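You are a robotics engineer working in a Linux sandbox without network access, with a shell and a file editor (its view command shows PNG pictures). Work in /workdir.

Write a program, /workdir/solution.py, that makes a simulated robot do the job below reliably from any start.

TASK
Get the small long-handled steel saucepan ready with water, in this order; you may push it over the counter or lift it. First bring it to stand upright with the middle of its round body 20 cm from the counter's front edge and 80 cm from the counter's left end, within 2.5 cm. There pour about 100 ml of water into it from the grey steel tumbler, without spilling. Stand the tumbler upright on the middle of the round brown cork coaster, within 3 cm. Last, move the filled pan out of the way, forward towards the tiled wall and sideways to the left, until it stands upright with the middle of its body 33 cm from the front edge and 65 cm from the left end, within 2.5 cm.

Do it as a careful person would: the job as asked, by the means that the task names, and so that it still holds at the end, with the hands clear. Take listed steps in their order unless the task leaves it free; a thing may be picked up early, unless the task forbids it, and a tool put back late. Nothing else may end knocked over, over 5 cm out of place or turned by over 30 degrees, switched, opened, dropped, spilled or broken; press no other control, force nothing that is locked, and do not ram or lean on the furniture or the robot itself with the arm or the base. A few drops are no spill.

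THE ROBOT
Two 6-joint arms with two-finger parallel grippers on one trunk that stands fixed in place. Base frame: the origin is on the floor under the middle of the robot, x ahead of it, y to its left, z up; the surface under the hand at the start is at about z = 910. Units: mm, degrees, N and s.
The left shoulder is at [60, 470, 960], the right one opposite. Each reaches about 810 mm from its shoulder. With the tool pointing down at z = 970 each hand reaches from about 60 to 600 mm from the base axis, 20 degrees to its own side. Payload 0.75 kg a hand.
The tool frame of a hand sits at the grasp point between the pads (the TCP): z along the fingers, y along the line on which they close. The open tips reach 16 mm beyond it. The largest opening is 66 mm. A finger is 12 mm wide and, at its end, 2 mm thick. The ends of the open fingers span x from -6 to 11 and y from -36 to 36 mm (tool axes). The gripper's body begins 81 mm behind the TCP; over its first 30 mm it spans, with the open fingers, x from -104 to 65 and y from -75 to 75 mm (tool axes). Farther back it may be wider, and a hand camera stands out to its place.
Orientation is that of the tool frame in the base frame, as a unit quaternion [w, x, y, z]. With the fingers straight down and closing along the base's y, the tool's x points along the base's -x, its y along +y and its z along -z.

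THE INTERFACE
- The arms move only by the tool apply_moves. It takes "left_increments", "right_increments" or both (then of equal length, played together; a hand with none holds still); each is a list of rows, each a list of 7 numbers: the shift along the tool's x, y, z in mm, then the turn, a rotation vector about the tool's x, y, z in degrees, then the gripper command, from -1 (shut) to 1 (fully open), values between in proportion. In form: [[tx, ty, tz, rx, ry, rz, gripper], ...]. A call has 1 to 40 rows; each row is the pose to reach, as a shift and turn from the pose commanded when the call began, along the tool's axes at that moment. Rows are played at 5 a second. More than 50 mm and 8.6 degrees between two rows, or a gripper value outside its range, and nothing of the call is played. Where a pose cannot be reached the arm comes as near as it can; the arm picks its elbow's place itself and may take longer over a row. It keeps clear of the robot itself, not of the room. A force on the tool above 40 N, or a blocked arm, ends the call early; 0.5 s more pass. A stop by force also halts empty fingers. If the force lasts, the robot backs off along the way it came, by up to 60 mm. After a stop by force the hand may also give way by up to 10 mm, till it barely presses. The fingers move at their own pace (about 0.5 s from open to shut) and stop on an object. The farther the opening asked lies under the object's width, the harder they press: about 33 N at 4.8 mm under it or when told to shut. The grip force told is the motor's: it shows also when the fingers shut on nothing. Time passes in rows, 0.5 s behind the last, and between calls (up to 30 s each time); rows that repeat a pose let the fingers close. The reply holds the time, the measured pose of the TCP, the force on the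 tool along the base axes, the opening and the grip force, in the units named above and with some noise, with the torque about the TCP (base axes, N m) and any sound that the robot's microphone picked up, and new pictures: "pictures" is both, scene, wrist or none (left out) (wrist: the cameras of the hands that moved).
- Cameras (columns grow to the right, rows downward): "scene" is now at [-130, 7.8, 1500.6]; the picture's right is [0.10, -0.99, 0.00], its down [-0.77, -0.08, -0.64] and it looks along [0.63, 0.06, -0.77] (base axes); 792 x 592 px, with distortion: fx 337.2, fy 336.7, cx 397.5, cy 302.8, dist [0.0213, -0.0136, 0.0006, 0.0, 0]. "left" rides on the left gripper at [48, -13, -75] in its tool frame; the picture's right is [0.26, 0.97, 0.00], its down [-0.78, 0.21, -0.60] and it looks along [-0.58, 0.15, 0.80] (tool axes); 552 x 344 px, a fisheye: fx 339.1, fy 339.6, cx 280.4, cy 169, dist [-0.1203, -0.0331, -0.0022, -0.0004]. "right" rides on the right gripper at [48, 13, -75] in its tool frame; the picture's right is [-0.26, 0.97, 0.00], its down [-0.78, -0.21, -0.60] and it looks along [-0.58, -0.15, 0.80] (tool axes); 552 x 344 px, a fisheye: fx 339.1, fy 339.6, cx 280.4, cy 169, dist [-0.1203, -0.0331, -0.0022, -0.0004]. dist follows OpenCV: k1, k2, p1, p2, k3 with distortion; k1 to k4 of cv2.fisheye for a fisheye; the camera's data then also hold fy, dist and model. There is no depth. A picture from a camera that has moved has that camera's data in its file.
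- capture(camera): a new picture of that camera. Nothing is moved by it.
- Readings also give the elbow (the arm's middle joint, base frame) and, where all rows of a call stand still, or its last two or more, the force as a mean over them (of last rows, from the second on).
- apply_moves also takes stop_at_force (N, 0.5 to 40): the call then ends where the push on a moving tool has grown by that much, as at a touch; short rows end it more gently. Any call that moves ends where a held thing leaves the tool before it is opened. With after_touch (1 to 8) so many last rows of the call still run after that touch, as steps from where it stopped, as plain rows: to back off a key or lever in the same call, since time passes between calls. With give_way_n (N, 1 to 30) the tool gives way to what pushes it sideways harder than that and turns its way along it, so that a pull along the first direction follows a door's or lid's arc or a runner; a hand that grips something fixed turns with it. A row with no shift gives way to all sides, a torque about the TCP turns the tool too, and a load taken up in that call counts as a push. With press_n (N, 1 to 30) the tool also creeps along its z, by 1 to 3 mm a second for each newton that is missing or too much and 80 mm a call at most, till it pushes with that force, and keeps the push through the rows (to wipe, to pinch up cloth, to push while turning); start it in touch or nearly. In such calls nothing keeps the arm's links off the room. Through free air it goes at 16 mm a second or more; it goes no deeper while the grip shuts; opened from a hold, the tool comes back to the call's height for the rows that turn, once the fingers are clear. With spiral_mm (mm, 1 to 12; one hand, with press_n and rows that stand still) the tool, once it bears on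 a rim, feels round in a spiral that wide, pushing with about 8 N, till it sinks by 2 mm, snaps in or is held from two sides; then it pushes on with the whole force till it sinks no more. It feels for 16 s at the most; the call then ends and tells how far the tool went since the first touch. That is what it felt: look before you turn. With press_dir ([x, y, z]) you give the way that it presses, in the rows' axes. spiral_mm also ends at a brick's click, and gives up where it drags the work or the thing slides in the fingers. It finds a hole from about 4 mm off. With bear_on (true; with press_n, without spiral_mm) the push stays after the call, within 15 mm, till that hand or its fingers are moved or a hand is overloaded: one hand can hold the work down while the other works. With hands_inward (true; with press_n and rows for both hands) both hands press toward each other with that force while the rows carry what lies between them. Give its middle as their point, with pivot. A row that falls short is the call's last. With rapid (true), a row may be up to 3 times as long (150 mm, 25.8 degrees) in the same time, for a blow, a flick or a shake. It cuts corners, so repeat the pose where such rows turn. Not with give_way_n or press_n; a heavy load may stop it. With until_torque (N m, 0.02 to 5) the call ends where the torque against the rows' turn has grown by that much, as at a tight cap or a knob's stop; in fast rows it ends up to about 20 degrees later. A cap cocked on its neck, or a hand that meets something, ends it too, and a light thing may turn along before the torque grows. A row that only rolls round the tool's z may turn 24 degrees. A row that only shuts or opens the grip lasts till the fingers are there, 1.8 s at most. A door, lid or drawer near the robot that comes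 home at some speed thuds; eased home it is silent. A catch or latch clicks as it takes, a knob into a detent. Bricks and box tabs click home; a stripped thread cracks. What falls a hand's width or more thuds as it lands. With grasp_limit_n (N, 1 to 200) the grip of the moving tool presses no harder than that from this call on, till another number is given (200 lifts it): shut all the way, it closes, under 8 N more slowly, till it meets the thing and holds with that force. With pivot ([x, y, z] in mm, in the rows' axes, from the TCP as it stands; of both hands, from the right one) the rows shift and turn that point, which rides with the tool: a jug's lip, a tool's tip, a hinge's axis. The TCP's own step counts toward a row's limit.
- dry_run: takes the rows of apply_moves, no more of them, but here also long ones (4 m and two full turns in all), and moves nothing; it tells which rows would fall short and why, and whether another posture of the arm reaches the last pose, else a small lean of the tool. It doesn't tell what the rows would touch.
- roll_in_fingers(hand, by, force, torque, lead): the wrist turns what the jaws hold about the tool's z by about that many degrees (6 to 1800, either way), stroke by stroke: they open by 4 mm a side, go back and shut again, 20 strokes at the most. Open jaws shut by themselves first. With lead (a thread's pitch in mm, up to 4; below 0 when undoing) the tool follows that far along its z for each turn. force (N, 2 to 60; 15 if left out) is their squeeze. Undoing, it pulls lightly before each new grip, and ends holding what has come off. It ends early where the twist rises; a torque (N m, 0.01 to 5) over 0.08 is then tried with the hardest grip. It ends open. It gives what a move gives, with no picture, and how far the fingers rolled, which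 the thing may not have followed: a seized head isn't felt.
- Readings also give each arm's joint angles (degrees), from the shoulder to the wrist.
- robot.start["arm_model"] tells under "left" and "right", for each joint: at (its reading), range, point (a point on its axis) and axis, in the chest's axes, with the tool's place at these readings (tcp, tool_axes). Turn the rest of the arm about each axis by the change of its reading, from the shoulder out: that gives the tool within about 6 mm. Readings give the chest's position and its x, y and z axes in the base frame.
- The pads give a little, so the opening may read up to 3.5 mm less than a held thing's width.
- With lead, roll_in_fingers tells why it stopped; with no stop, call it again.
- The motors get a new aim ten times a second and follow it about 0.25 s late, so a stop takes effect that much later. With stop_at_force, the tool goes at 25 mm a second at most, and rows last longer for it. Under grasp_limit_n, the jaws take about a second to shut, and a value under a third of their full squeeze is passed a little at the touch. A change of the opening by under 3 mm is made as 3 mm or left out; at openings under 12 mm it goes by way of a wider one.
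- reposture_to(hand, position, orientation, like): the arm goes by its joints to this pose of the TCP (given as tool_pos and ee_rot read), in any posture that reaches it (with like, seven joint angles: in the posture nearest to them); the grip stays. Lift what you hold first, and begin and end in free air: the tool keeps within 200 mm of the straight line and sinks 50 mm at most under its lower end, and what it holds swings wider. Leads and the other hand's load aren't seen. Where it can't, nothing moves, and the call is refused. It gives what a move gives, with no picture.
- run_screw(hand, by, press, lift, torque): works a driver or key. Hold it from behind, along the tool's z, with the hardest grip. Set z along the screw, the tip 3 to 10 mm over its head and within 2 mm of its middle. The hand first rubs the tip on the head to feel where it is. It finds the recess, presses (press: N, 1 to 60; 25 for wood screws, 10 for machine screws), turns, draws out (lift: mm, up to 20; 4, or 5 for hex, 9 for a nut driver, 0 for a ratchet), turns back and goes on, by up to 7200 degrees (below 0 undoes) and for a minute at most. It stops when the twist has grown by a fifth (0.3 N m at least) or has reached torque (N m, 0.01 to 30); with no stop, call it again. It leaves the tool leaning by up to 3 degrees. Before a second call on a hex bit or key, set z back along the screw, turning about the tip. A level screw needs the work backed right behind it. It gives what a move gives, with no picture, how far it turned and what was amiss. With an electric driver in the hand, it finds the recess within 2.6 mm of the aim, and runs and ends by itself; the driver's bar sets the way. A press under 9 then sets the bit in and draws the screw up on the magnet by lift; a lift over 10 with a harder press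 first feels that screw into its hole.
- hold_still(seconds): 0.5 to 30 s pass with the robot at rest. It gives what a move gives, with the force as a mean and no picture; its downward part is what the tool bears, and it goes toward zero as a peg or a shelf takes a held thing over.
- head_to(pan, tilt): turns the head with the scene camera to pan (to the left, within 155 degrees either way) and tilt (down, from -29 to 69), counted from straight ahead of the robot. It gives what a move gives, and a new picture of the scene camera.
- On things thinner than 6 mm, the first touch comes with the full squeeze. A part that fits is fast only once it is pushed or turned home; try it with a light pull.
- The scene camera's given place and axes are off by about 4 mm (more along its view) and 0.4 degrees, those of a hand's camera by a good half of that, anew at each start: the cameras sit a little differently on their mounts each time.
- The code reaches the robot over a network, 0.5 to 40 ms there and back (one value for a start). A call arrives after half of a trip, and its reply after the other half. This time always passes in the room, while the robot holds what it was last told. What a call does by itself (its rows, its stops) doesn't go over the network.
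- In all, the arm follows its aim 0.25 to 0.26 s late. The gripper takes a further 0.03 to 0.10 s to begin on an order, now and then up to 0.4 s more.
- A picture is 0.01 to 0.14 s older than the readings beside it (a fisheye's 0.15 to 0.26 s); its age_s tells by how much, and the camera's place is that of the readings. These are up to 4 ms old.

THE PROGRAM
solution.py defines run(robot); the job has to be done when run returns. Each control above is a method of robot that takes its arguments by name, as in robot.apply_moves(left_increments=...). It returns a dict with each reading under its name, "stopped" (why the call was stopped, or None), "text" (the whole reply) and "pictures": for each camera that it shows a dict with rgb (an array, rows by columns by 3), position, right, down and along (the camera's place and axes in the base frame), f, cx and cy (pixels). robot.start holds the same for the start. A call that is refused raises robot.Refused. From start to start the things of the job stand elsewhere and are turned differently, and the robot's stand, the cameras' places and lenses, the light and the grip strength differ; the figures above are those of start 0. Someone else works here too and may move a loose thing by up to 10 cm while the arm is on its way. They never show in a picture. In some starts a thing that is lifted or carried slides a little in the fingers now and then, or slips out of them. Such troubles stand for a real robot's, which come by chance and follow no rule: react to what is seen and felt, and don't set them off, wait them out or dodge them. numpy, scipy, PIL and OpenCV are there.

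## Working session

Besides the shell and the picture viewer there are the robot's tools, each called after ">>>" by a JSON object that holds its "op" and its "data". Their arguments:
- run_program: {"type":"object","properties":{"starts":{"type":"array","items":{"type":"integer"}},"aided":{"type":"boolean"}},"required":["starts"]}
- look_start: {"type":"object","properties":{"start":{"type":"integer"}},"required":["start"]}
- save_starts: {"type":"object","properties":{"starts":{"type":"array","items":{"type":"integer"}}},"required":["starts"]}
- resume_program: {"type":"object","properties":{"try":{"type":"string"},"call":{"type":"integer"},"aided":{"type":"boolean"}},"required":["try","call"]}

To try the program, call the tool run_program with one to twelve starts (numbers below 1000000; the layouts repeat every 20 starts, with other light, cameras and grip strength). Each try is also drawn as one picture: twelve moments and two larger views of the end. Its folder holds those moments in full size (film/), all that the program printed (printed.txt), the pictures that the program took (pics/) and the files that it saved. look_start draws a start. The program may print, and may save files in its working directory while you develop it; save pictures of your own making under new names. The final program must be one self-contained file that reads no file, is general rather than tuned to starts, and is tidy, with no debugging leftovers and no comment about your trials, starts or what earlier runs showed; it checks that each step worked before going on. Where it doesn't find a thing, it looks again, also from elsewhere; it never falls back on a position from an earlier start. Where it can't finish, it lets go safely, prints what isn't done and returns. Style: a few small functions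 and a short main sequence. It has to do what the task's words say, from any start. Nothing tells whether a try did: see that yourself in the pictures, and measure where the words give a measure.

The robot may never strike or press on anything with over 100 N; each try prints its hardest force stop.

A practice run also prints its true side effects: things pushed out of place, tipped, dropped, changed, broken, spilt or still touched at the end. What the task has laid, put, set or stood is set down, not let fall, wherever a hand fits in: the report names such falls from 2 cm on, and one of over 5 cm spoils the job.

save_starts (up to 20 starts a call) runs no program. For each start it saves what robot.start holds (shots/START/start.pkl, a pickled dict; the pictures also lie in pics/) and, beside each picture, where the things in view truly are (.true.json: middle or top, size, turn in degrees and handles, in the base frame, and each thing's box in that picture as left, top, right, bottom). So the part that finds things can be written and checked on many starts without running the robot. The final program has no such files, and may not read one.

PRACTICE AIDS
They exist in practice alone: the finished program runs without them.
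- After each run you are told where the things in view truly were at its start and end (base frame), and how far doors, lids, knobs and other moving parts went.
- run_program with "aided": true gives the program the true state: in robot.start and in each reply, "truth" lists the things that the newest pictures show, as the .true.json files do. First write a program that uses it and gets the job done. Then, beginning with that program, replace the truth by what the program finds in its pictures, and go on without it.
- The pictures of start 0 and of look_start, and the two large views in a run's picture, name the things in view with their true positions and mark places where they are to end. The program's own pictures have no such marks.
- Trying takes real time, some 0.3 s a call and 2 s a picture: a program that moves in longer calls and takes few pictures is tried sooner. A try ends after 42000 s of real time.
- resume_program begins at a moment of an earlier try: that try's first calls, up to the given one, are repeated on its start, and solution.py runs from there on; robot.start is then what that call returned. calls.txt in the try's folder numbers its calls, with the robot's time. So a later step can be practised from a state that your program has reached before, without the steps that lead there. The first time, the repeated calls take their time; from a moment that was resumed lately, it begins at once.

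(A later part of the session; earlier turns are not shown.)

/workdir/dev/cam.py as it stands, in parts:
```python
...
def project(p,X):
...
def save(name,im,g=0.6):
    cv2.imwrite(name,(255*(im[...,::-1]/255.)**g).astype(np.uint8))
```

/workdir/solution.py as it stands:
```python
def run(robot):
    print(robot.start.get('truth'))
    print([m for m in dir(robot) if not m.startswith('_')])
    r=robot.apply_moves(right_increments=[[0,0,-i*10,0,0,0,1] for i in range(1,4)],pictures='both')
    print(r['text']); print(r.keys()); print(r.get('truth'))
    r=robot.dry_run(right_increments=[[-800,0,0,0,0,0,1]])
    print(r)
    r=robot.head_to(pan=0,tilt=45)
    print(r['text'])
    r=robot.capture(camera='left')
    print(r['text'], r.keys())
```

```bash
cd /workdir/dev && cat > lib.py <<'EOF'
import numpy as np, cv2, pickle
from scipy.spatial.transform import Rotation as Rot
np.set_printoptions(precision=1,suppress=True)
LOG=[]
def log(tag,r):
    LOG.append((tag,r))
def dump():
    pickle.dump(LOG,open('log.pkl','wb'))
def tr(r,name):
    for t in r.get('truth',[]):
        if t['name']==name: return t
def quat(q): return Rot.from_quat([q[1],q[2],q[3],q[0]])
def aim(az,pitch,roll=0):
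    "tool z at azimuth az, pitched down by pitch; tool x down"
    return Rot.from_euler('ZYZ',[az,90+pitch,roll],degrees=True)
class Arm:
    def __init__(s,robot,side):
        s.robot,s.side=robot,side
        s.read(robot.start); s.cp,s.cr=s.p.copy(),s.r; s.grip=1
        s.shoulder=np.array([60,470 if side=='left' else -470,960.])
    def read(s,r):
        s.p=np.array(r[s.side+'_tool_pos']); s.r=quat(r[s.side+'_ee_rot']); s.last=r
    def az(s,p): return np.degrees(np.arctan2(p[1]-s.shoulder[1],p[0]-s.shoulder[0]))
    def play(s,poses,tag='',**kw):
        for i in range(0,len(poses),40):
            part=poses[i:i+40]
            rows=[[*s.cr.inv().apply(p-s.cp),*(s.cr.inv()*r).as_rotvec(degrees=True),s.grip] for p,r in part]
            k=dict(kw)
            if i+40<len(poses): k.pop('pictures',None)
            r=s.robot.apply_moves(**{s.side+'_increments':[[float(x) for x in w] for w in rows]},**k)
            s.read(r); s.cp,s.cr=part[-1]
            e=s.p-s.cp; er=(s.r*s.cr.inv()).as_rotvec(degrees=True)
            print(f"{tag:10s} t={r['time_s']:.1f} {s.side[0]} p={s.p} err={e} rerr={er} q={r[s.side+'_joint angles']} F={r[s.side+'_wrist_force']} T={r[s.side+'_torque']} op={r[s.side+'_opening']} gf={r[s.side+'_grasp_force']} stop={r['stopped']}")
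            log(tag,r)
            if r['stopped']:
                print(r['text']); s.cp,s.cr=s.p.copy(),s.r; break
        return r
    def move(s,p,r=None,v=30,w=6,hold=2,tag='',**kw):
        p=np.array(p,float); r=s.cr if r is None else r
        rv=(s.cr.inv()*r).as_rotvec()
        n=int(max(1,np.ceil(np.linalg.norm(p-s.cp)/v*1.5),np.ceil(np.degrees(np.linalg.norm(rv))/w*1.5)))
        u=np.arange(1,n+1)/n; u=u*u*(3-2*u)
        poses=[(s.cp+(p-s.cp)*t,s.cr*Rot.from_rotvec(rv*t)) for t in u]
        return s.play(poses+[poses[-1]]*hold,tag,**kw)
    def setgrip(s,g,n=4,tag='grip',**kw):
        s.grip=g
        return s.play([(s.cp,s.cr)]*n,tag,**kw)
EOF
cat > e1.py <<'EOF'
def run(robot):
    try: go(robot)
    finally: dump()
def go(robot):
    log('start',robot.start)
    R=Arm(robot,'right'); L=Arm(robot,'left')
    T=np.array(tr(robot.start,'steel tumbler')['centre'])
    L.move([250,470,1180],aim(0,90),tag='park')
    az=R.az(T); d=np.array([np.cos(np.radians(az)),np.sin(np.radians(az)),0])
    R.move(T-d*20+[0,0,190],aim(az,90),tag='top',pictures='both')
    R.move(T-d*30+[0,0,130],aim(az,90),tag='top2',pictures='both')
    R.move(T-d*100+[0,0,120],aim(az,60),tag='p60',pictures='both')
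    R.move(T-d*120+[0,0,70],aim(az,30),tag='p30',pictures='both')
    R.move(T-d*100+[0,0,15],aim(az,30),tag='pre',pictures='both')
    R.move(T-d*70+[0,0,5],aim(az,30),tag='pre2',pictures='both')
EOF
cat lib.py e1.py > ../solution.py
```

```text
(no output)
```

>>> {"op": "run_program", "data": {"starts": [0], "aided": true}}

```text
start 0: the program ran to its end; ended at 18 s after 7 calls; force stops 0; side effects: none; picture: runs/003_start0/film.png
truly, at the start (base frame, mm): milk pan middle [444.0, 203.0, 959.0], turned 90.0 degrees; granite counter top [670.0, -100.0, 910.0], turned -90.0 degrees; steel tumbler middle [436.0, -160.0, 957.0], turned -61.0 degrees; coaster middle [595.0, -35.0, 913.0], turned -2.0 degrees
truly, at the end (base frame, mm): milk pan middle [444.0, 203.0, 959.0], turned 90.0 degrees; granite counter top [670.0, -100.0, 910.0], turned -90.0 degrees; steel tumbler middle [436.0, -160.0, 957.0], turned -61.0 degrees; coaster middle [595.0, -35.0, 913.0], turned -2.0 degrees; teaspoon middle [655.0, -405.0, 918.0], turned 6.0 degrees; kitchen scale tare button middle [578.0, 359.0, 929.0], slid to -0.0 (shut 0.0, open 2.0); kettle switch middle [793.0, -48.0, 948.0], turned to 0.0 degrees (shut 0.0, open 14.0)
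truly, parts that move: kitchen scale tare button slides from 0 (shut) to 2 (open) mm: -0 at the start, -0 to -0 on the way, -0 at the end; kettle switch turns from 0 (shut) to 14 (open) degrees: 0 at the start, 0 to 0 on the way, 0 at the end
park       t=4.4 l p=[ 253.1  473.1 1176.4] err=[ 3.1  3.1 -3.6] rerr=[-0.8  0.5  0. ] q=[-1.8, -26.3, 0.0, 92.5, 0.9, 114.3, -1.4] F=[9.2, -0.2, 7.8] T=[0.13, 0.02, 0.1] op=65.9 gf=0.1 stop=None
top        t=8.3 r p=[ 421.  -175.  1145.1] err=[ 0.4 -2.3 -1.9] rerr=[-0.2 -0.2 -0.7] q=[39.4, 35.6, 0.0, 18.5, -0.4, 125.9, 0.4] F=[-12.9, -11.7, -9.9] T=[0.3, -0.2, 0.03] op=65.9 gf=0.0 stop=None
top2       t=10.0 r p=[ 415.  -180.  1070.3] err=[  2.1  -0.9 -16.7] rerr=[-1.3  1.1 -0.6] q=[39.4, 22.5, 0.0, 56.8, -0.3, 102.5, 0.4] F=[20.3, 16.9, 10.4] T=[-0.16, 0.31, -0.02] op=65.9 gf=0.0 stop=None
p60        t=12.5 r p=[ 358.4 -225.1 1067.9] err=[-0.4 -1.5 -9.1] rerr=[-1.   0.6 -0.5] q=[39.8, -13.0, 0.0, 107.4, -0.9, 56.8, 1.0] F=[11.8, 7.7, 6.3] T=[-0.17, 0.34, -0.01] op=65.9 gf=0.1 stop=None
p30        t=15.1 r p=[ 343.3 -237.8 1019.1] err=[-0.1 -1.5 -7.9] rerr=[-1.1  0.5 -0.1] q=[39.6, -25.0, 0.0, 141.7, -5.4, 4.6, 4.9] F=[11.0, 8.1, 2.1] T=[-0.2, 0.36, -0.1] op=65.9 gf=0.1 stop=None
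pre        t=17.0 r p=[ 356.6 -227.8  973. ] err=[-2.2 -4.2  1. ] rerr=[-0.1 -0.6 -0.4] q=[39.5, -15.0, 0.0, 145.1, 3.0, -10.5, -3.2] F=[0.2, 0.4, 9.1] T=[-0.24, 0.35, -0.04] op=65.9 gf=0.0 stop=None
pre2       t=18.4 r p=[ 377.  -211.2  958. ] err=[-5.  -6.7 -4. ] rerr=[-0.6  0.1 -0.5] q=[39.5, -7.7, 0.0, 141.0, 2.7, -12.8, -2.8] F=[-8.4, -9.4, 3.4] T=[-0.31, 0.25, 0.09] op=65.9 gf=0.2 stop=None
```

```bash
cd /workdir/dev && ls ../runs/003_start0 ../runs/003_start0/pics; cat > show.py <<'EOF'
import sys,pickle,glob,numpy as np,cv2
from cam import *
def load(run): return pickle.load(open(glob.glob(f'/workdir/runs/{int(run):03d}_*')[0]+'/log.pkl','rb'))
def sheet(ims,cols,name='/tmp/a.png',g=0.6):
    h=max(i.shape[0] for i in ims); w=max(i.shape[1] for i in ims)
    rows=-(-len(ims)//cols); S=np.zeros((rows*h,cols*w,3),np.uint8)
    for k,i in enumerate(ims): S[k//cols*h:k//cols*h+i.shape[0],k%cols*w:k%cols*w+i.shape[1]]=i
    save(name,S,g)
def label(im,t):
    im=np.ascontiguousarray(im).copy(); cv2.putText(im,t,(4,14),0,0.5,(255,255,0),1); return im
def circ(c,r,n=60):
    a=np.linspace(0,2*np.pi,n,endpoint=False); return np.array(c,float)+r*np.c_[np.cos(a),np.sin(a),0*a]
def dots(im,uv,col=(255,0,0)):
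    for u,v in uv:
        if 0<=round(u)<im.shape[1] and 0<=round(v)<im.shape[0]: im[int(round(v)),int(round(u))]=col
EOF
python3 - <<'EOF'
from show import *
L=load(3); ims=[];sc=[]
for tag,r in L:
    if 'right' in r['pictures'] and tag!='start':
        p=r['pictures']['right']; im=label(p['rgb'],tag)
        dots(im,project(p,circ([436,-160,1003],37.5))); dots(im,project(p,circ([436,-160,910],28)))
        dots(im,project(p,circ([595,-35,916],50)))
        ims.append(im)
        sc.append(cv2.resize(r['pictures']['scene']['rgb'][130:370,400:784],(552,344),interpolation=cv2.INTER_CUBIC))
sheet(ims+sc[3:],3)
EOF
```

```text
../runs/003_start0:
calls.txt
film
film.png
log.pkl
pics
printed.txt
solution.py

../runs/003_start0/pics:
000_left.json
000_left.png
000_right.json
000_right.png
000_scene.json
000_scene.png
002_right.json
002_right.png
002_scene.json
002_scene.png
003_right.json
003_right.png
003_scene.json
003_scene.png
004_right.json
004_right.png
004_scene.json
004_scene.png
005_right.json
005_right.png
005_scene.json
005_scene.png
006_right.json
006_right.png
006_scene.json
006_scene.png
007_right.json
007_right.png
007_scene.json
007_scene.png
```

View /tmp/a.png

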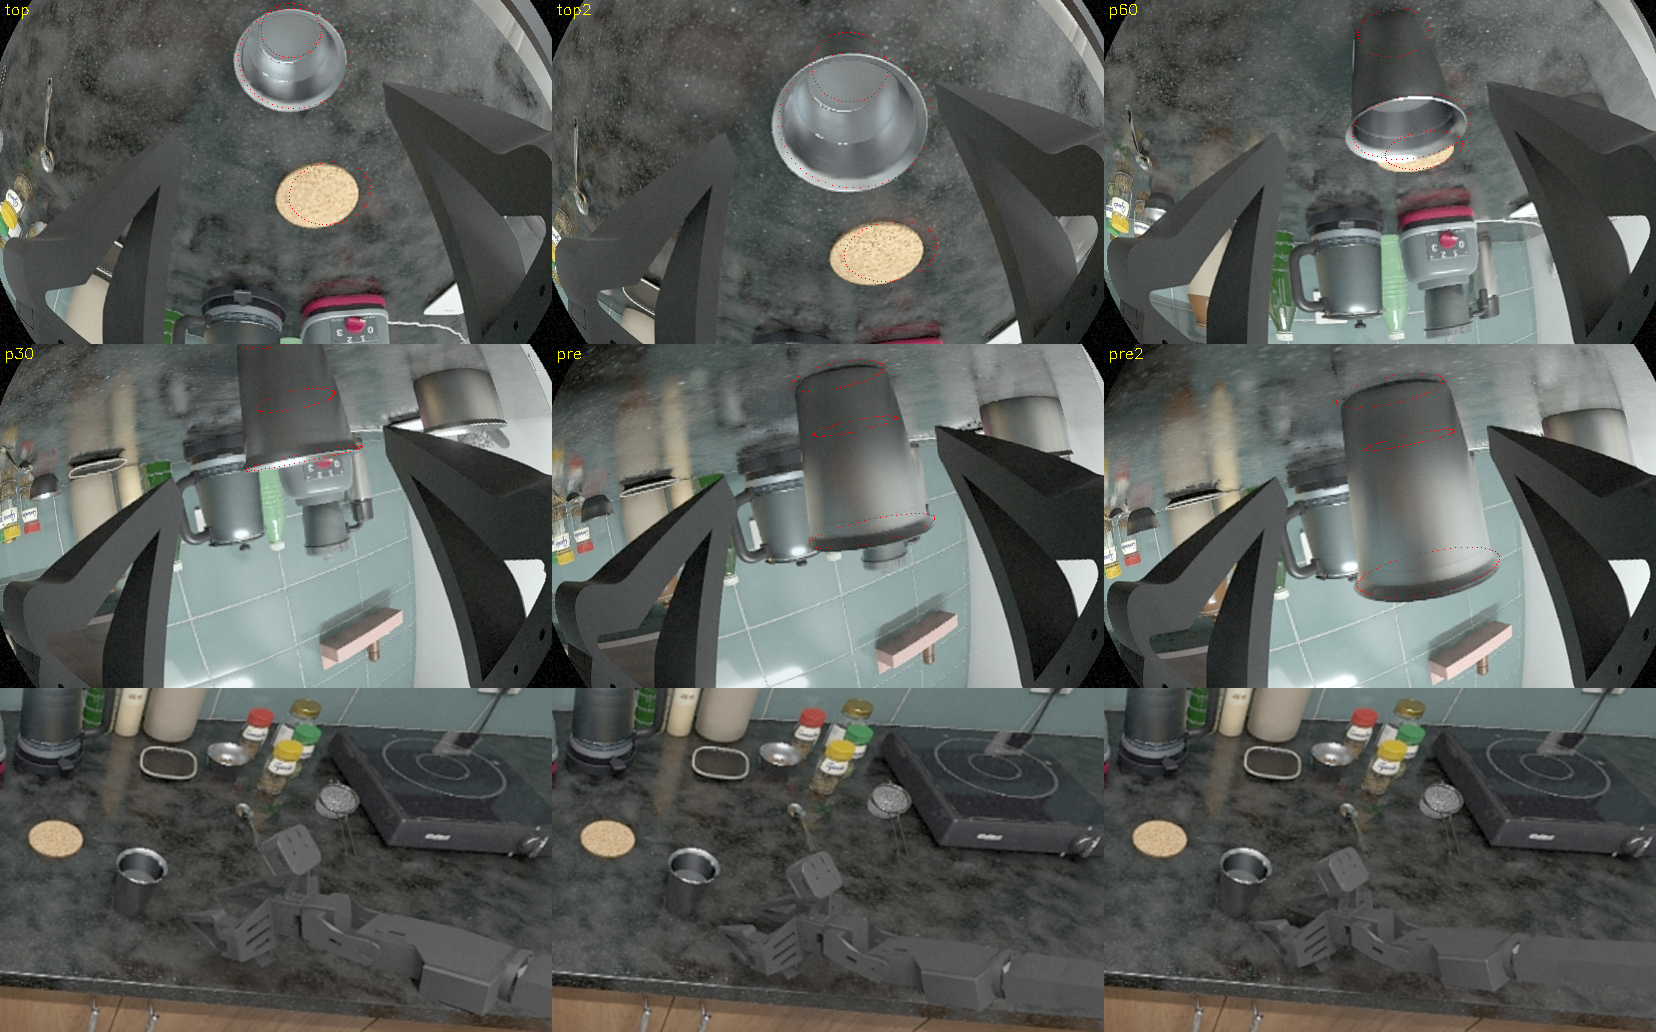

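```bash
cd /workdir/dev && python3 - <<'EOF'
from show import *
L=dict(load(3))
p=L['pre2']['pictures']['right']
# upright virtual pinhole view of the tumbler
T=np.array([436,-160,910.]); d=T-p['position']; d[2]=0; D=np.linalg.norm(d); d/=D; s=np.array([d[1],-d[0],0])
res=0.15
hs=np.arange(110,-15,-res); ws=np.arange(-55,55,res)
G=T+hs[:,None,None]*np.array([0,0,1.])+ws[None,:,None]*s
uv=project(p,G).astype(np.float32); im=cv2.remap(p['rgb'],uv[...,0],uv[...,1],cv2.INTER_CUBIC)
for h in range(0,101,10):
    for w in range(-50,51,10): cv2.circle(im,(int((w+55)/res),int((110-h)/res)),1,(255,0,0),-1)
print(D,p['position'])
p2=L['top2']['pictures']['right']
im2=cv2.resize(p2['rgb'][30:200,210:390],None,fx=4.8,fy=4.8,interpolation=cv2.INTER_CUBIC)
sheet([im,im2],2)
g=cv2.GaussianBlur(im.astype(float),(0,0),3)
for h in range(5,95,5):
    row=g[int((110-h)/res)]; gr=np.linalg.norm(np.gradient(row,axis=0),axis=1)
    r0=26+h*0.08
    l=(ws>-r0-4)&(ws<-r0+5); r=(ws>r0-4)&(ws<r0+5)
    a,b=ws[l][gr[l].argmax()],ws[r][gr[r].argmax()]
    hw=(b-a)/2
    print(h,round(a,1),round(b,1),'dia',round(2*D*np.sin(np.arctan(hw/D)),1))
EOF
```

```text
168.69884409799616 [ 298.9 -258.3  954.7]
5 -30.3 27.2 dia 56.6
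10 -30.7 27.6 dia 57.5
15 -31.2 28.2 dia 58.5
20 -31.5 28.7 dia 59.2
25 -31.6 29.3 dia 59.9
30 -31.8 29.4 dia 60.2
35 -32.1 28.5 dia 59.6
40 -32.5 31.1 dia 62.5
45 -30.6 31.4 dia 60.9
50 -30.6 35.0 dia 64.3
55 -34.0 32.7 dia 65.5
60 -29.7 29.4 dia 58.2
65 -33.7 32.0 dia 64.5
70 -33.4 29.4 dia 61.8
75 -33.7 33.5 dia 65.9
80 -33.9 33.8 dia 66.3
85 -34.2 35.9 dia 68.6
90 -34.3 37.4 dia 70.1
```

View /tmp/a.png

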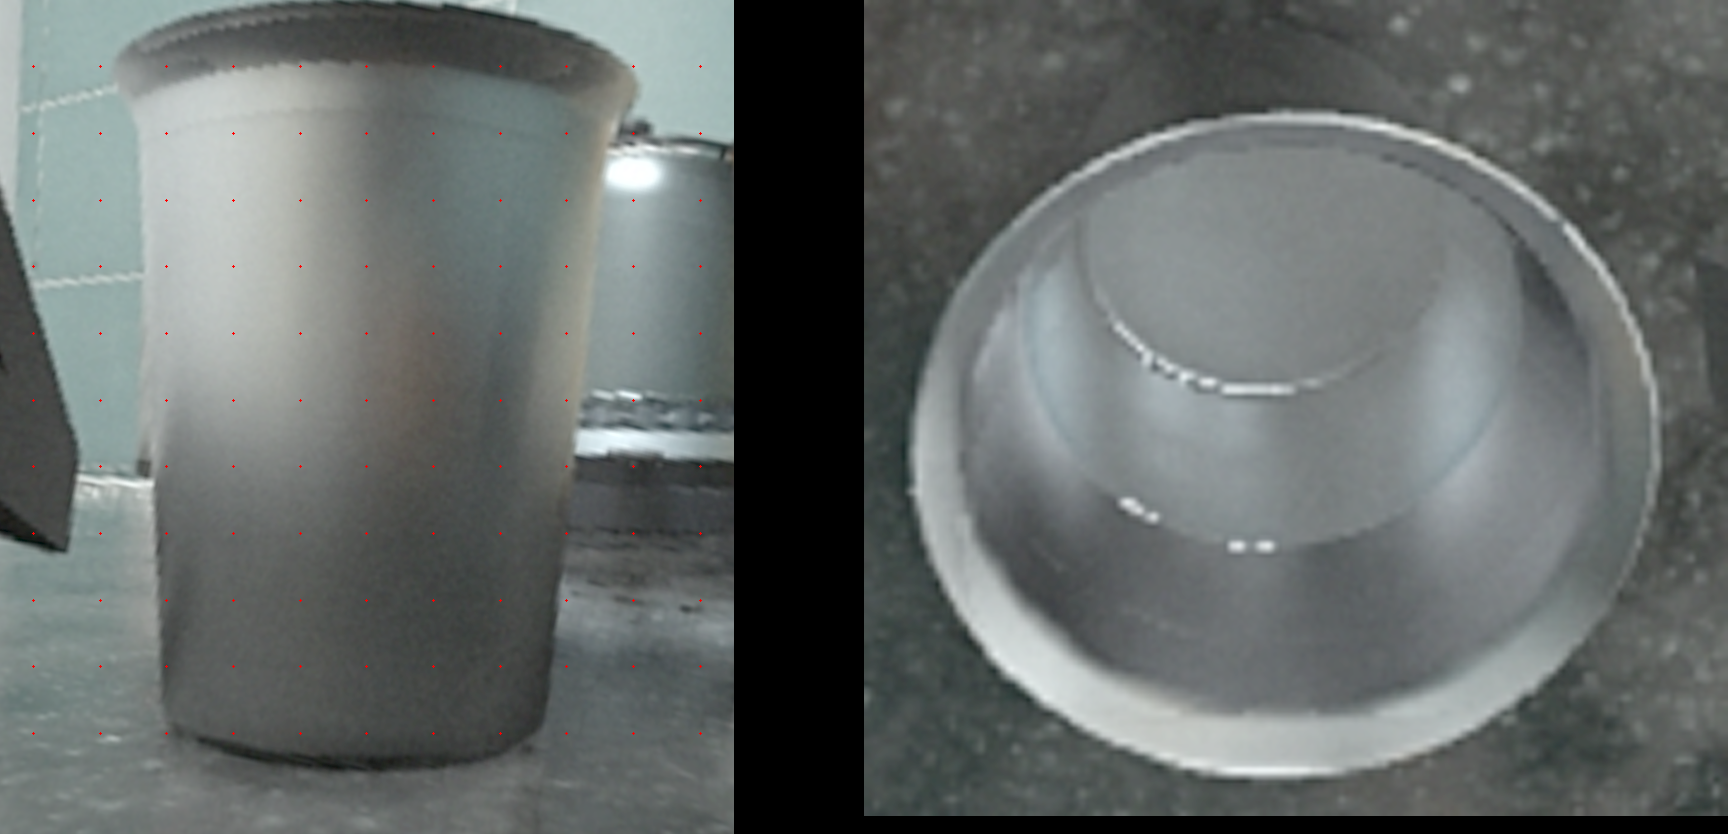

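```bash
cd /workdir/dev && cat >> lib.py <<'EOF'
def unit(az): return np.array([np.cos(np.radians(az)),np.sin(np.radians(az)),0])
def settle(A,p,r=None,n=2,tag='settle',**kw):
    for i in range(n):
        e=np.array(p)-A.p
        rr=A.cr if r is None else (r*A.r.inv())*A.cr
        out=A.move(A.cp+e,rr,tag=tag,**(kw if i==n-1 else {}))
    return out
def pan_true(r):
    t=tr(r,'milk pan')
    if t is None: return None
    y=t['yaw']; return np.array(t['centre'])-74.5*unit(y)-3*unit(y-90), y, t['tilt']
EOF
cat > e2.py <<'EOF'
def run(robot):
    try: go(robot)
    finally: dump()
def go(robot):
    log('start',robot.start)
    R=Arm(robot,'right'); L=Arm(robot,'left')
    P,yaw,_=pan_true(robot.start); P[2]=910
    c=np.array(tr(robot.start,'granite counter')['top'])
    G1=c+[-190,150,0]; G2=c+[-60,300,0]
    h=P+unit(yaw)*120+[0,0,66]
    Z=np.array([0,0,1.])
    ori=aim(yaw+180,60)
    L.move(h+unit(yaw)*60+Z*140,ori,tag='view',pictures='both')
    L.move(h+unit(yaw)*40+Z*70,ori,tag='view2',pictures='both')
    L.move(h+unit(yaw)*20+Z*35,ori,tag='view3',pictures='both')
    L.move(h,ori,tag='at',pictures='both')
    settle(L,h,ori,n=1,pictures='both')
    r=L.setgrip(-1,n=5,pictures='both'); print(pan_true(r))
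    off=L.cp-L.p
    y1=L.az(G1)+180
    r=L.move(G1+unit(y1)*120+Z*66+off,aim(y1+180,60),v=16,w=4,tag='drag',pictures='both'); print(pan_true(r),G1,y1)
    y2=L.az(G2)+180
    r=L.move(G2+unit(y2)*120+Z*66+off,aim(y2+180,60),v=16,w=4,tag='drag',pictures='both'); print(pan_true(r),G2,y2)
    r=L.move(L.cp+Z*30,tag='lift',pictures='both'); print(pan_true(r))
    r=L.move(L.cp-Z*30,tag='down',pictures='both'); print(pan_true(r))
    r=L.setgrip(1,pictures='both'); print(pan_true(r))
    r=L.move(L.cp+Z*100+unit(y2)*50,tag='up',pictures='both'); print(pan_true(r))
EOF
cat lib.py e2.py > ../solution.py
```

```text
(no output)
```

>>> {"op": "run_program", "data": {"starts": [0], "aided": true}}

```text
start 0: the program ran to its end; ended at 28 s after 12 calls; force stops 0; side effects: none; picture: runs/004_start0/film.png
truly, at the start (base frame, mm): milk pan middle [444.0, 203.0, 959.0], turned 90.0 degrees; granite counter top [670.0, -100.0, 910.0], turned -90.0 degrees; steel tumbler middle [436.0, -160.0, 957.0], turned -61.0 degrees; coaster middle [595.0, -35.0, 913.0], turned -2.0 degrees
truly, at the end (base frame, mm): milk pan middle [511.0, 190.0, 959.0], turned 72.0 degrees; granite counter top [670.0, -100.0, 910.0], turned -90.0 degrees; steel tumbler middle [436.0, -160.0, 957.0], turned -61.0 degrees; coaster middle [595.0, -35.0, 913.0], turned -2.0 degrees; kitchen scale tare button middle [578.0, 359.0, 929.0], slid to -0.0 (shut 0.0, open 2.0); kitchen scale middle [660.0, 420.0, 919.0], turned -86.0 degrees; grinder dial middle [752.0, 131.0, 982.0], turned to 0.0 degrees (shut 0.0, open 144.0); grinder jar middle [819.0, 189.0, 1109.0], turned 115.0 degrees; top drawer middle [522.0, 540.0, 779.0], slid to 0.0 (shut 0.0, open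 475.0); mixer grinder middle [829.0, 168.0, 988.0], turned -65.0 degrees; grinder jar lid middle [829.0, 168.0, 1172.0], turned 115.0 degrees; mortar middle [640.0, 660.0, 955.0], turned -90.0 degrees
truly, parts that move: kitchen scale tare button slides from 0 (shut) to 2 (open) mm: -0 at the start, -0 to -0 on the way, -0 at the end; grinder dial turns from 0 (shut) to 144 (open) degrees: 0 at the start, 0 to 0 on the way, 0 at the end; top drawer slides from 0 (shut) to 475 (open) mm: 0 at the start, 0 to 0 on the way, 0 at the end; kettle switch turns from 0 (shut) to 14 (open) degrees: 0 at the start, 0 to 0 on the way, 0 at the end; second drawer slides from 0 (shut) to 475 (open) mm: 0 at the start, 0 to 0 on the way, 0 at the end
.1 stop=None
view2      t=7.5 l p=[ 442.5  291.5 1048.9] err=[1.5 3.  2.9] rerr=[-0.7 -0.2  0. ] q=[11.4, 6.1, 0.0, 89.9, 30.4, 78.9, -83.2] F=[0.7, 1.1, 6.2] T=[0.21, 0.35, -0.18] op=65.9 gf=0.0 stop=None
view3      t=9.0 l p=[ 442.4  270.1 1014.1] err=[1.4 1.6 3.1] rerr=[-0.6 -0.3 -0.1] q=[14.4, 8.0, 0.0, 94.0, 31.0, 72.2, -83.9] F=[0.5, 1.1, 6.5] T=[0.19, 0.35, -0.24] op=65.9 gf=0.0 stop=None
at         t=10.6 l p=[443.5 248.  982.1] err=[ 2.5 -0.5  6.1] rerr=[-0.7 -0.4 -0.1] q=[17.4, 10.8, 0.0, 96.5, 32.0, 66.0, -84.4] F=[1.4, 1.1, 6.0] T=[0.19, 0.29, -0.25] op=65.9 gf=0.0 stop=None
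settle     t=11.7 l p=[439.4 248.7 974.3] err=[ 0.9 -0.3  4.4] rerr=[-0.7 -0.2 -0.3] q=[17.7, 10.8, 0.0, 97.9, 31.7, 65.3, -84.5] F=[3.2, 0.8, 6.4] T=[-0.05, 0.35, -0.18] op=65.9 gf=0.1 stop=None
grip       t=13.6 l p=[438.9 248.8 972. ] err=[ 0.4 -0.2  2.1] rerr=[-0.6 -0.3 -0.1] q=[17.7, 10.8, 0.0, 98.3, 31.7, 64.8, -84.5] F=[-0.1, 0.3, 3.3] T=[0.09, -0.03, -0.04] op=0.0 gf=24.2 stop=None
(array([486.7, 114.6, 959. ]), 82.0, 0)
drag       t=18.0 l p=[394.4 137.6 968. ] err=[-0.3  2.5 -5.9] rerr=[ 0.4  0.6 -0. ] q=[44.7, 6.8, 0.0, 104.5, 0.5, 39.5, -0.6] F=[-3.8, 5.2, -4.2] T=[-0.01, 0.12, 0.02] op=0.0 gf=23.8 stop=None
(array([486.7, 114.6, 959. ]), 82.0, 0) [480.  50. 910.] 135.0
drag       t=21.9 l p=[498.7 252.2 975. ] err=[-3.2 -0.9  1.1] rerr=[-0.7  0.1 -0.4] q=[26.1, 9.1, 0.0, 100.1, 1.0, 40.7, -0.9] F=[-13.1, 5.1, -0.7] T=[0.04, 0.27, 0.0] op=0.0 gf=24.4 stop=None
(array([483.6, 120.2, 959. ]), 74.0, 0) [610. 200. 910.] 153.8531587644191
lift       t=23.2 l p=[499.3 252.3 989. ] err=[ -2.6  -0.8 -14.9] rerr=[ 0.1  1.6 -0.2] q=[26.1, 9.1, 0.0, 96.8, 0.9, 45.6, -0.6] F=[0.6, -0.6, -9.6] T=[-0.27, -0.32, -0.05] op=0.0 gf=24.9 stop=None
(array([484.3, 119.6, 959. ]), 73.0, 0)
down       t=24.6 l p=[502.1 252.3 979.4] err=[ 0.2 -0.8  5.5] rerr=[-0.7 -0.4 -0.1] q=[26.0, 9.1, 0.0, 99.5, 0.8, 40.7, -0.5] F=[1.7, -0.9, 6.8] T=[0.22, 0.33, 0.02] op=0.0 gf=23.8 stop=None
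(array([484.1, 120.1, 959. ]), 72.0, 0)
grip       t=26.3 l p=[501.4 252.3 977.2] err=[-0.5 -0.8  3.3] rerr=[-0.8 -0.1 -0. ] q=[26.0, 9.2, 0.0, 99.7, 1.0, 40.7, -0.7] F=[2.7, -2.6, 5.2] T=[0.26, 0.33, -0.02] op=65.5 gf=0.1 stop=None
(array([485.1, 120.1, 959. ]), 72.0, 0)
up         t=28.4 l p=[ 458.1  273.9 1059.7] err=[  1.1  -1.2 -14.2] rerr=[ 0.3  1.6 -0.2] q=[25.9, -1.8, 0.0, 96.8, 0.8, 56.7, -0.7] F=[2.4, -1.1, -7.5] T=[-0.22, -0.3, -0.03] op=65.5 gf=0.1 stop=None
(array([485.1, 120.1, 959. ]), 72.0, 0)
```

```bash
cd /workdir/dev && python3 - <<'EOF'
from show import *
L=load(4); ims=[];sc=[]
for tag,r in L[:7]:
    print(tag,[ (t['centre'],t['yaw'],t['handles']) for t in r['truth'] if t['name']=='milk pan'])
    if 'left' in r['pictures'] and tag!='start':
        p=r['pictures']['left']; im=label(p['rgb'],tag)
        dots(im,project(p,circ([441,128.5,980],69.5)))
        dots(im,project(p,np.array([[441,288,986.]])+np.linspace(-90,60,16)[:,None]*[0,1,0.25]))
        ims.append(im)
        sc.append(cv2.resize(r['pictures']['scene']['rgb'][150:322,190:466],(552,344),interpolation=cv2.INTER_CUBIC))
sheet(ims+sc[3:],3)
EOF
```

```text
start [([444.0, 203.0, 959.0], 90.0, [[441.0, 288.0, 986.0]])]
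view [([444.0, 203.0, 959.0], 90.0, [[441.0, 288.0, 986.0]])]
view2 [([496.0, 190.0, 959.0], 88.0, [[496.0, 275.0, 986.0]])]
view3 [([496.0, 190.0, 959.0], 88.0, [[496.0, 275.0, 986.0]])]
at [([499.0, 189.0, 959.0], 82.0, [[507.0, 273.0, 986.0]])]
settle [([500.0, 188.0, 959.0], 82.0, [[509.0, 273.0, 986.0]])]
grip [([500.0, 188.0, 959.0], 82.0, [[509.0, 273.0, 986.0]])]
```

View /tmp/a.png

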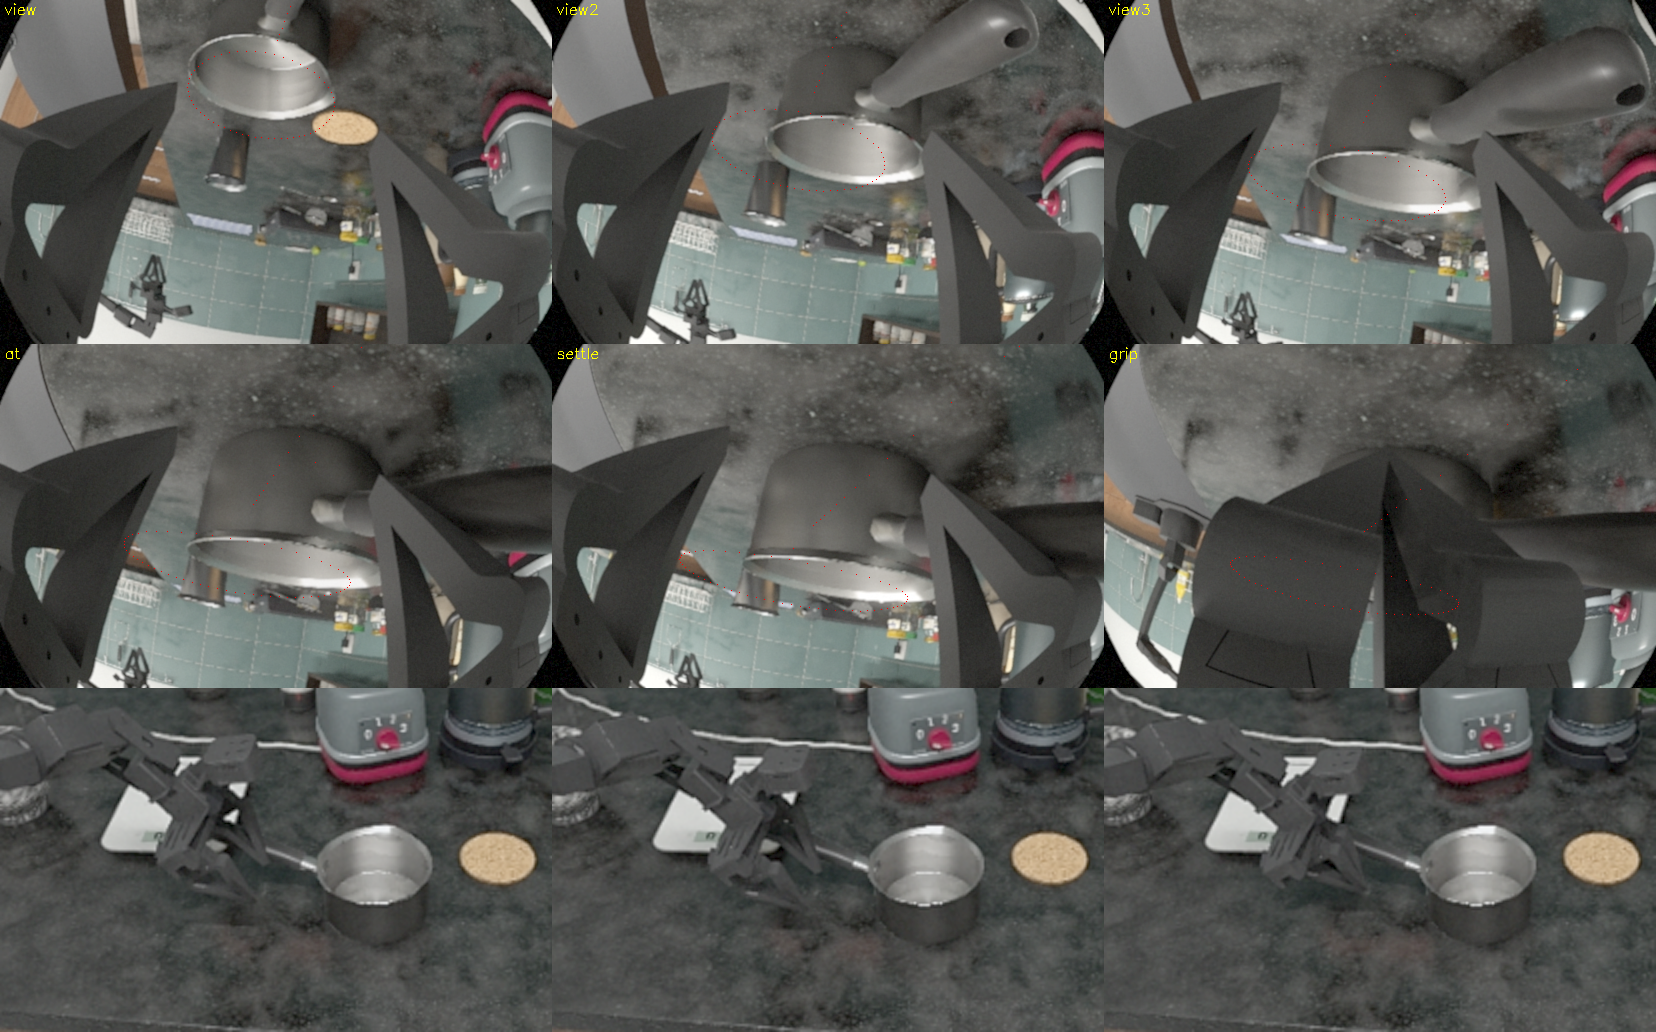

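```bash
cd /workdir/dev && cat >> lib.py <<'EOF'
Z=np.array([0,0,1.])
def pour_pose(A,lip,tilt_roll,p=30,q=25,hg=42):
    "pose that holds the tumbler's lowest lip point at lip, rolled by tilt_roll"
    a_t=np.array([-np.cos(np.radians(p)),0,-np.sin(np.radians(p))])
    pos=np.array(lip,float)
    for i in range(4):
        r=aim(A.az(pos),q,tilt_roll)
        a=r.apply(a_t)
        side=unit(A.az(pos)+90)
        dn=-Z+a*a[2]+1e-3*side*0; dn=dn/np.linalg.norm(dn)
        pos=lip-dn*37.5-a*(93-hg)
    return pos,r,np.degrees(np.arccos(a[2]))
EOF
cat > e3.py <<'EOF'
def run(robot):
    try: go(robot)
    finally: dump()
def go(robot):
    log('start',robot.start)
    R=Arm(robot,'right'); L=Arm(robot,'left')
    T=np.array(tr(robot.start,'steel tumbler')['centre']); T[2]=910
    L.move([250,470,1180],aim(0,90),tag='park')
    az=R.az(T); d=unit(az)
    R.move(T-d*30+Z*177,aim(az,85),tag='top2',pictures='both')
    r=R.move(T-d*110+Z*90,aim(az,30),tag='p30',pictures='both')
    T=np.array(tr(r,'steel tumbler')['centre']); T[2]=910; print(T)
    az=R.az(T); d=unit(az)
    r=R.move(T-d*70+Z*50,aim(az,30),tag='pre')
    r=settle(R,T-d*70+Z*44,aim(az,30),n=3,pictures='both'); print(tr(r,'steel tumbler'))
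    r=R.move(R.cp+d*35,v=10,tag='in1',pictures='both'); print(tr(r,'steel tumbler'))
    r=R.move(R.cp+(T+Z*44+d*3-R.p),v=10,tag='in2',pictures='both'); print(tr(r,'steel tumbler'))
    r=R.setgrip(-1,n=5,pictures='both'); print(tr(r,'steel tumbler'))
    P,_,_=pan_true(r); P[2]=910
    r=R.move(R.cp+Z*40,v=10,tag='lift',pictures='both'); print(tr(r,'steel tumbler'))
    s=unit(R.az(P)+90)
    lip=P-s*20
    pos,ori,t=pour_pose(R,lip+Z*190,-20)
    r=R.move([*R.cp[:2],pos[2]],v=20,tag='up')
    r=R.move(pos,ori,v=20,w=3,tag='over',pictures='both'); print(t,tr(r,'steel tumbler'))
    for roll,h in [(-40,165),(-50,155),(-60,145),(-70,135),(-80,130)]:
        pos,ori,t=pour_pose(R,lip+Z*h,roll)
        r=R.move(pos,ori,v=10,w=2,hold=1,tag='pour%d'%roll,pictures='both'); print(t,tr(r,'steel tumbler'),tr(r,'milk pan')); 
    print(r['text'])
    pos,ori,t=pour_pose(R,lip+Z*190,-10)
    r=R.move(pos,ori,v=15,w=5,tag='back',pictures='both'); print(t,tr(r,'steel tumbler'))
EOF
cat lib.py e3.py > ../solution.py
```

```text
(no output)
```

>>> {"op": "run_program", "data": {"starts": [0], "aided": true}}

```text
start 0: the program ran to its end; ended at 51 s after 19 calls; force stops 0; side effects: steel tumbler is still touched; steel tumbler does not stay where it was left; picture: runs/005_start0/film.png
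truly, at the start (base frame, mm): milk pan middle [444.0, 203.0, 959.0], turned 90.0 degrees; granite counter top [670.0, -100.0, 910.0], turned -90.0 degrees; steel tumbler middle [436.0, -160.0, 957.0], turned -61.0 degrees; coaster middle [595.0, -35.0, 913.0], turned -2.0 degrees
truly, at the end (base frame, mm): milk pan middle [444.0, 203.0, 959.0], turned 90.0 degrees; steel tumbler middle [507.0, 109.0, 1049.0], turned -44.0 degrees; coaster middle [595.0, -35.0, 913.0], turned -2.0 degrees; grinder dial middle [752.0, 131.0, 982.0], turned to 0.0 degrees (shut 0.0, open 144.0); kitchen scale tare button middle [578.0, 359.0, 929.0], slid to -0.0 (shut 0.0, open 2.0); grinder jar middle [819.0, 189.0, 1109.0], turned 115.0 degrees; mixer grinder middle [829.0, 168.0, 988.0], turned -65.0 degrees; kettle switch middle [793.0, -48.0, 948.0], turned to 0.0 degrees (shut 0.0, open 14.0); grinder jar lid middle [829.0, 168.0, 1172.0], turned 115.0 degrees; kitchen scale middle [660.0, 420.0, 919.0], turned -86.0 degrees; kettle lid middle [885.0, -15.0, 1105.0], turned to -0.0 degrees (shut 0.0, open 82.0); kettle middle [881.0, -42.0, 1014.0], turned -98.0 degrees; kettle base middle [886.0, -11.0, 921.0], turned -98.0 degrees
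truly, parts that move: kitchen scale tare button slides from 0 (shut) to 2 (open) mm: -0 at the start, -0 to -0 on the way, -0 at the end; kettle switch turns from 0 (shut) to 14 (open) degrees: 0 at the start, 0 to 0 on the way, 0 at the end; grinder dial turns from 0 (shut) to 144 (open) degrees: 0 at the start, 0 to 0 on the way, 0 at the end; kettle lid turns from 0 (shut) to 82 (open) degrees: -0 at the start, -0 to -0 on the way, -0 at the end
'size': [76.0, 74.0, 93.0], 'yaw': -19.0, 'tilt': 52, 'foot_top_z': [987.0, 1105.0]} {'name': 'milk pan', 'centre': [444.0, 203.0, 959.0], 'size': [288.0, 145.0, 98.0], 'yaw': 90.0, 'tilt': 0, 'foot_top_z': [910.0, 1008.0], 'handles': [[441.0, 288.0, 986.0]]}
pour-70    t=43.6 r p=[ 518.7  100.  1043.4] err=[  0.8   0.4 -10. ] rerr=[-1.2  0.6 -0.2] q=[51.3, 44.4, 0.0, 45.7, -0.8, 26.2, -69.5] F=[-4.2, -5.1, 1.9] T=[-0.29, 0.35, 0.04] op=59.0 gf=33.3 stop=None
61.33054552552092 {'name': 'steel tumbler', 'centre': [517.0, 97.0, 1047.0], 'size': [76.0, 74.0, 93.0], 'yaw': -10.0, 'tilt': 60, 'foot_top_z': [989.0, 1104.0]} {'name': 'milk pan', 'centre': [444.0, 203.0, 959.0], 'size': [288.0, 145.0, 98.0], 'yaw': 90.0, 'tilt': 0, 'foot_top_z': [910.0, 1008.0], 'handles': [[441.0, 288.0, 986.0]]}
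pour-80    t=45.9 r p=[ 517.6  103.5 1046.6] err=[  0.7   0.5 -10.8] rerr=[-1.2  0.6  0. ] q=[51.5, 45.1, 0.0, 43.8, -0.3, 27.3, -80.0] F=[-15.5, -19.3, -5.6] T=[0.17, -0.09, 0.03] op=59.0 gf=32.9 stop=None
69.65922136621008 {'name': 'steel tumbler', 'centre': [516.0, 100.0, 1050.0], 'size': [76.0, 74.0, 93.0], 'yaw': 6.0, 'tilt': 69, 'foot_top_z': [994.0, 1106.0]} {'name': 'milk pan', 'centre': [444.0, 203.0, 959.0], 'size': [288.0, 145.0, 98.0], 'yaw': 90.0, 'tilt': 0, 'foot_top_z': [910.0, 1008.0], 'handles': [[441.0, 288.0, 986.0]]}
time_s: 45.9
left_tool_pos: [250.8, 473.3, 1176.9]
left_ee_rot: [-0.003, 0.0, 1.0, -0.008]
left_wrist_force: [2.3, 0.0, 1.4]
left_torque: [0.06, 0.02, 0.07]
left_opening: 65.9
left_grasp_force: 0.0
left_joint angles: [-2.0, -26.8, 0.0, 92.8, 1.0, 114.4, -1.6]
left_elbow: [-22.1, 467.0, 1255.1]
right_tool_pos: [517.6, 103.5, 1046.6]
right_ee_rot: [-0.511, 0.775, -0.348, 0.132]
right_wrist_force: [-15.5, -19.3, -5.6]
right_torque: [0.17, -0.09, 0.03]
right_opening: 59.0
right_grasp_force: 32.9
right_joint angles: [51.5, 45.1, 0.0, 43.8, -0.3, 27.3, -80.0]
right_elbow: [219.0, -271.0, 1128.9]
right joints allow a turn about the tool's z of: [250.0, -90.0]
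chest position: [-0.0, -0.3, 960.2]
chest axes: [[1.0, 0.0, 0.0], [0.0, 1.0, 0.0], [0.0, 0.0, 1.0]]
head pan, tilt: [5.8, 50.4]
back       t=51.0 r p=[ 506.1  113.1 1044.8] err=[  2.5  -0.2 -11.6] rerr=[-1.6 -0.   0.1] q=[52.7, 45.4, 0.0, 43.7, -0.6, 27.2, -10.5] F=[4.5, 6.2, 3.3] T=[-0.37, 0.21, -0.01] op=59.0 gf=32.7 stop=None
10.175732772046747 {'name': 'steel tumbler', 'centre': [507.0, 109.0, 1049.0], 'size': [76.0, 74.0, 93.0], 'yaw': -44.0, 'tilt': 11, 'foot_top_z': [993.0, 1106.0]}
```

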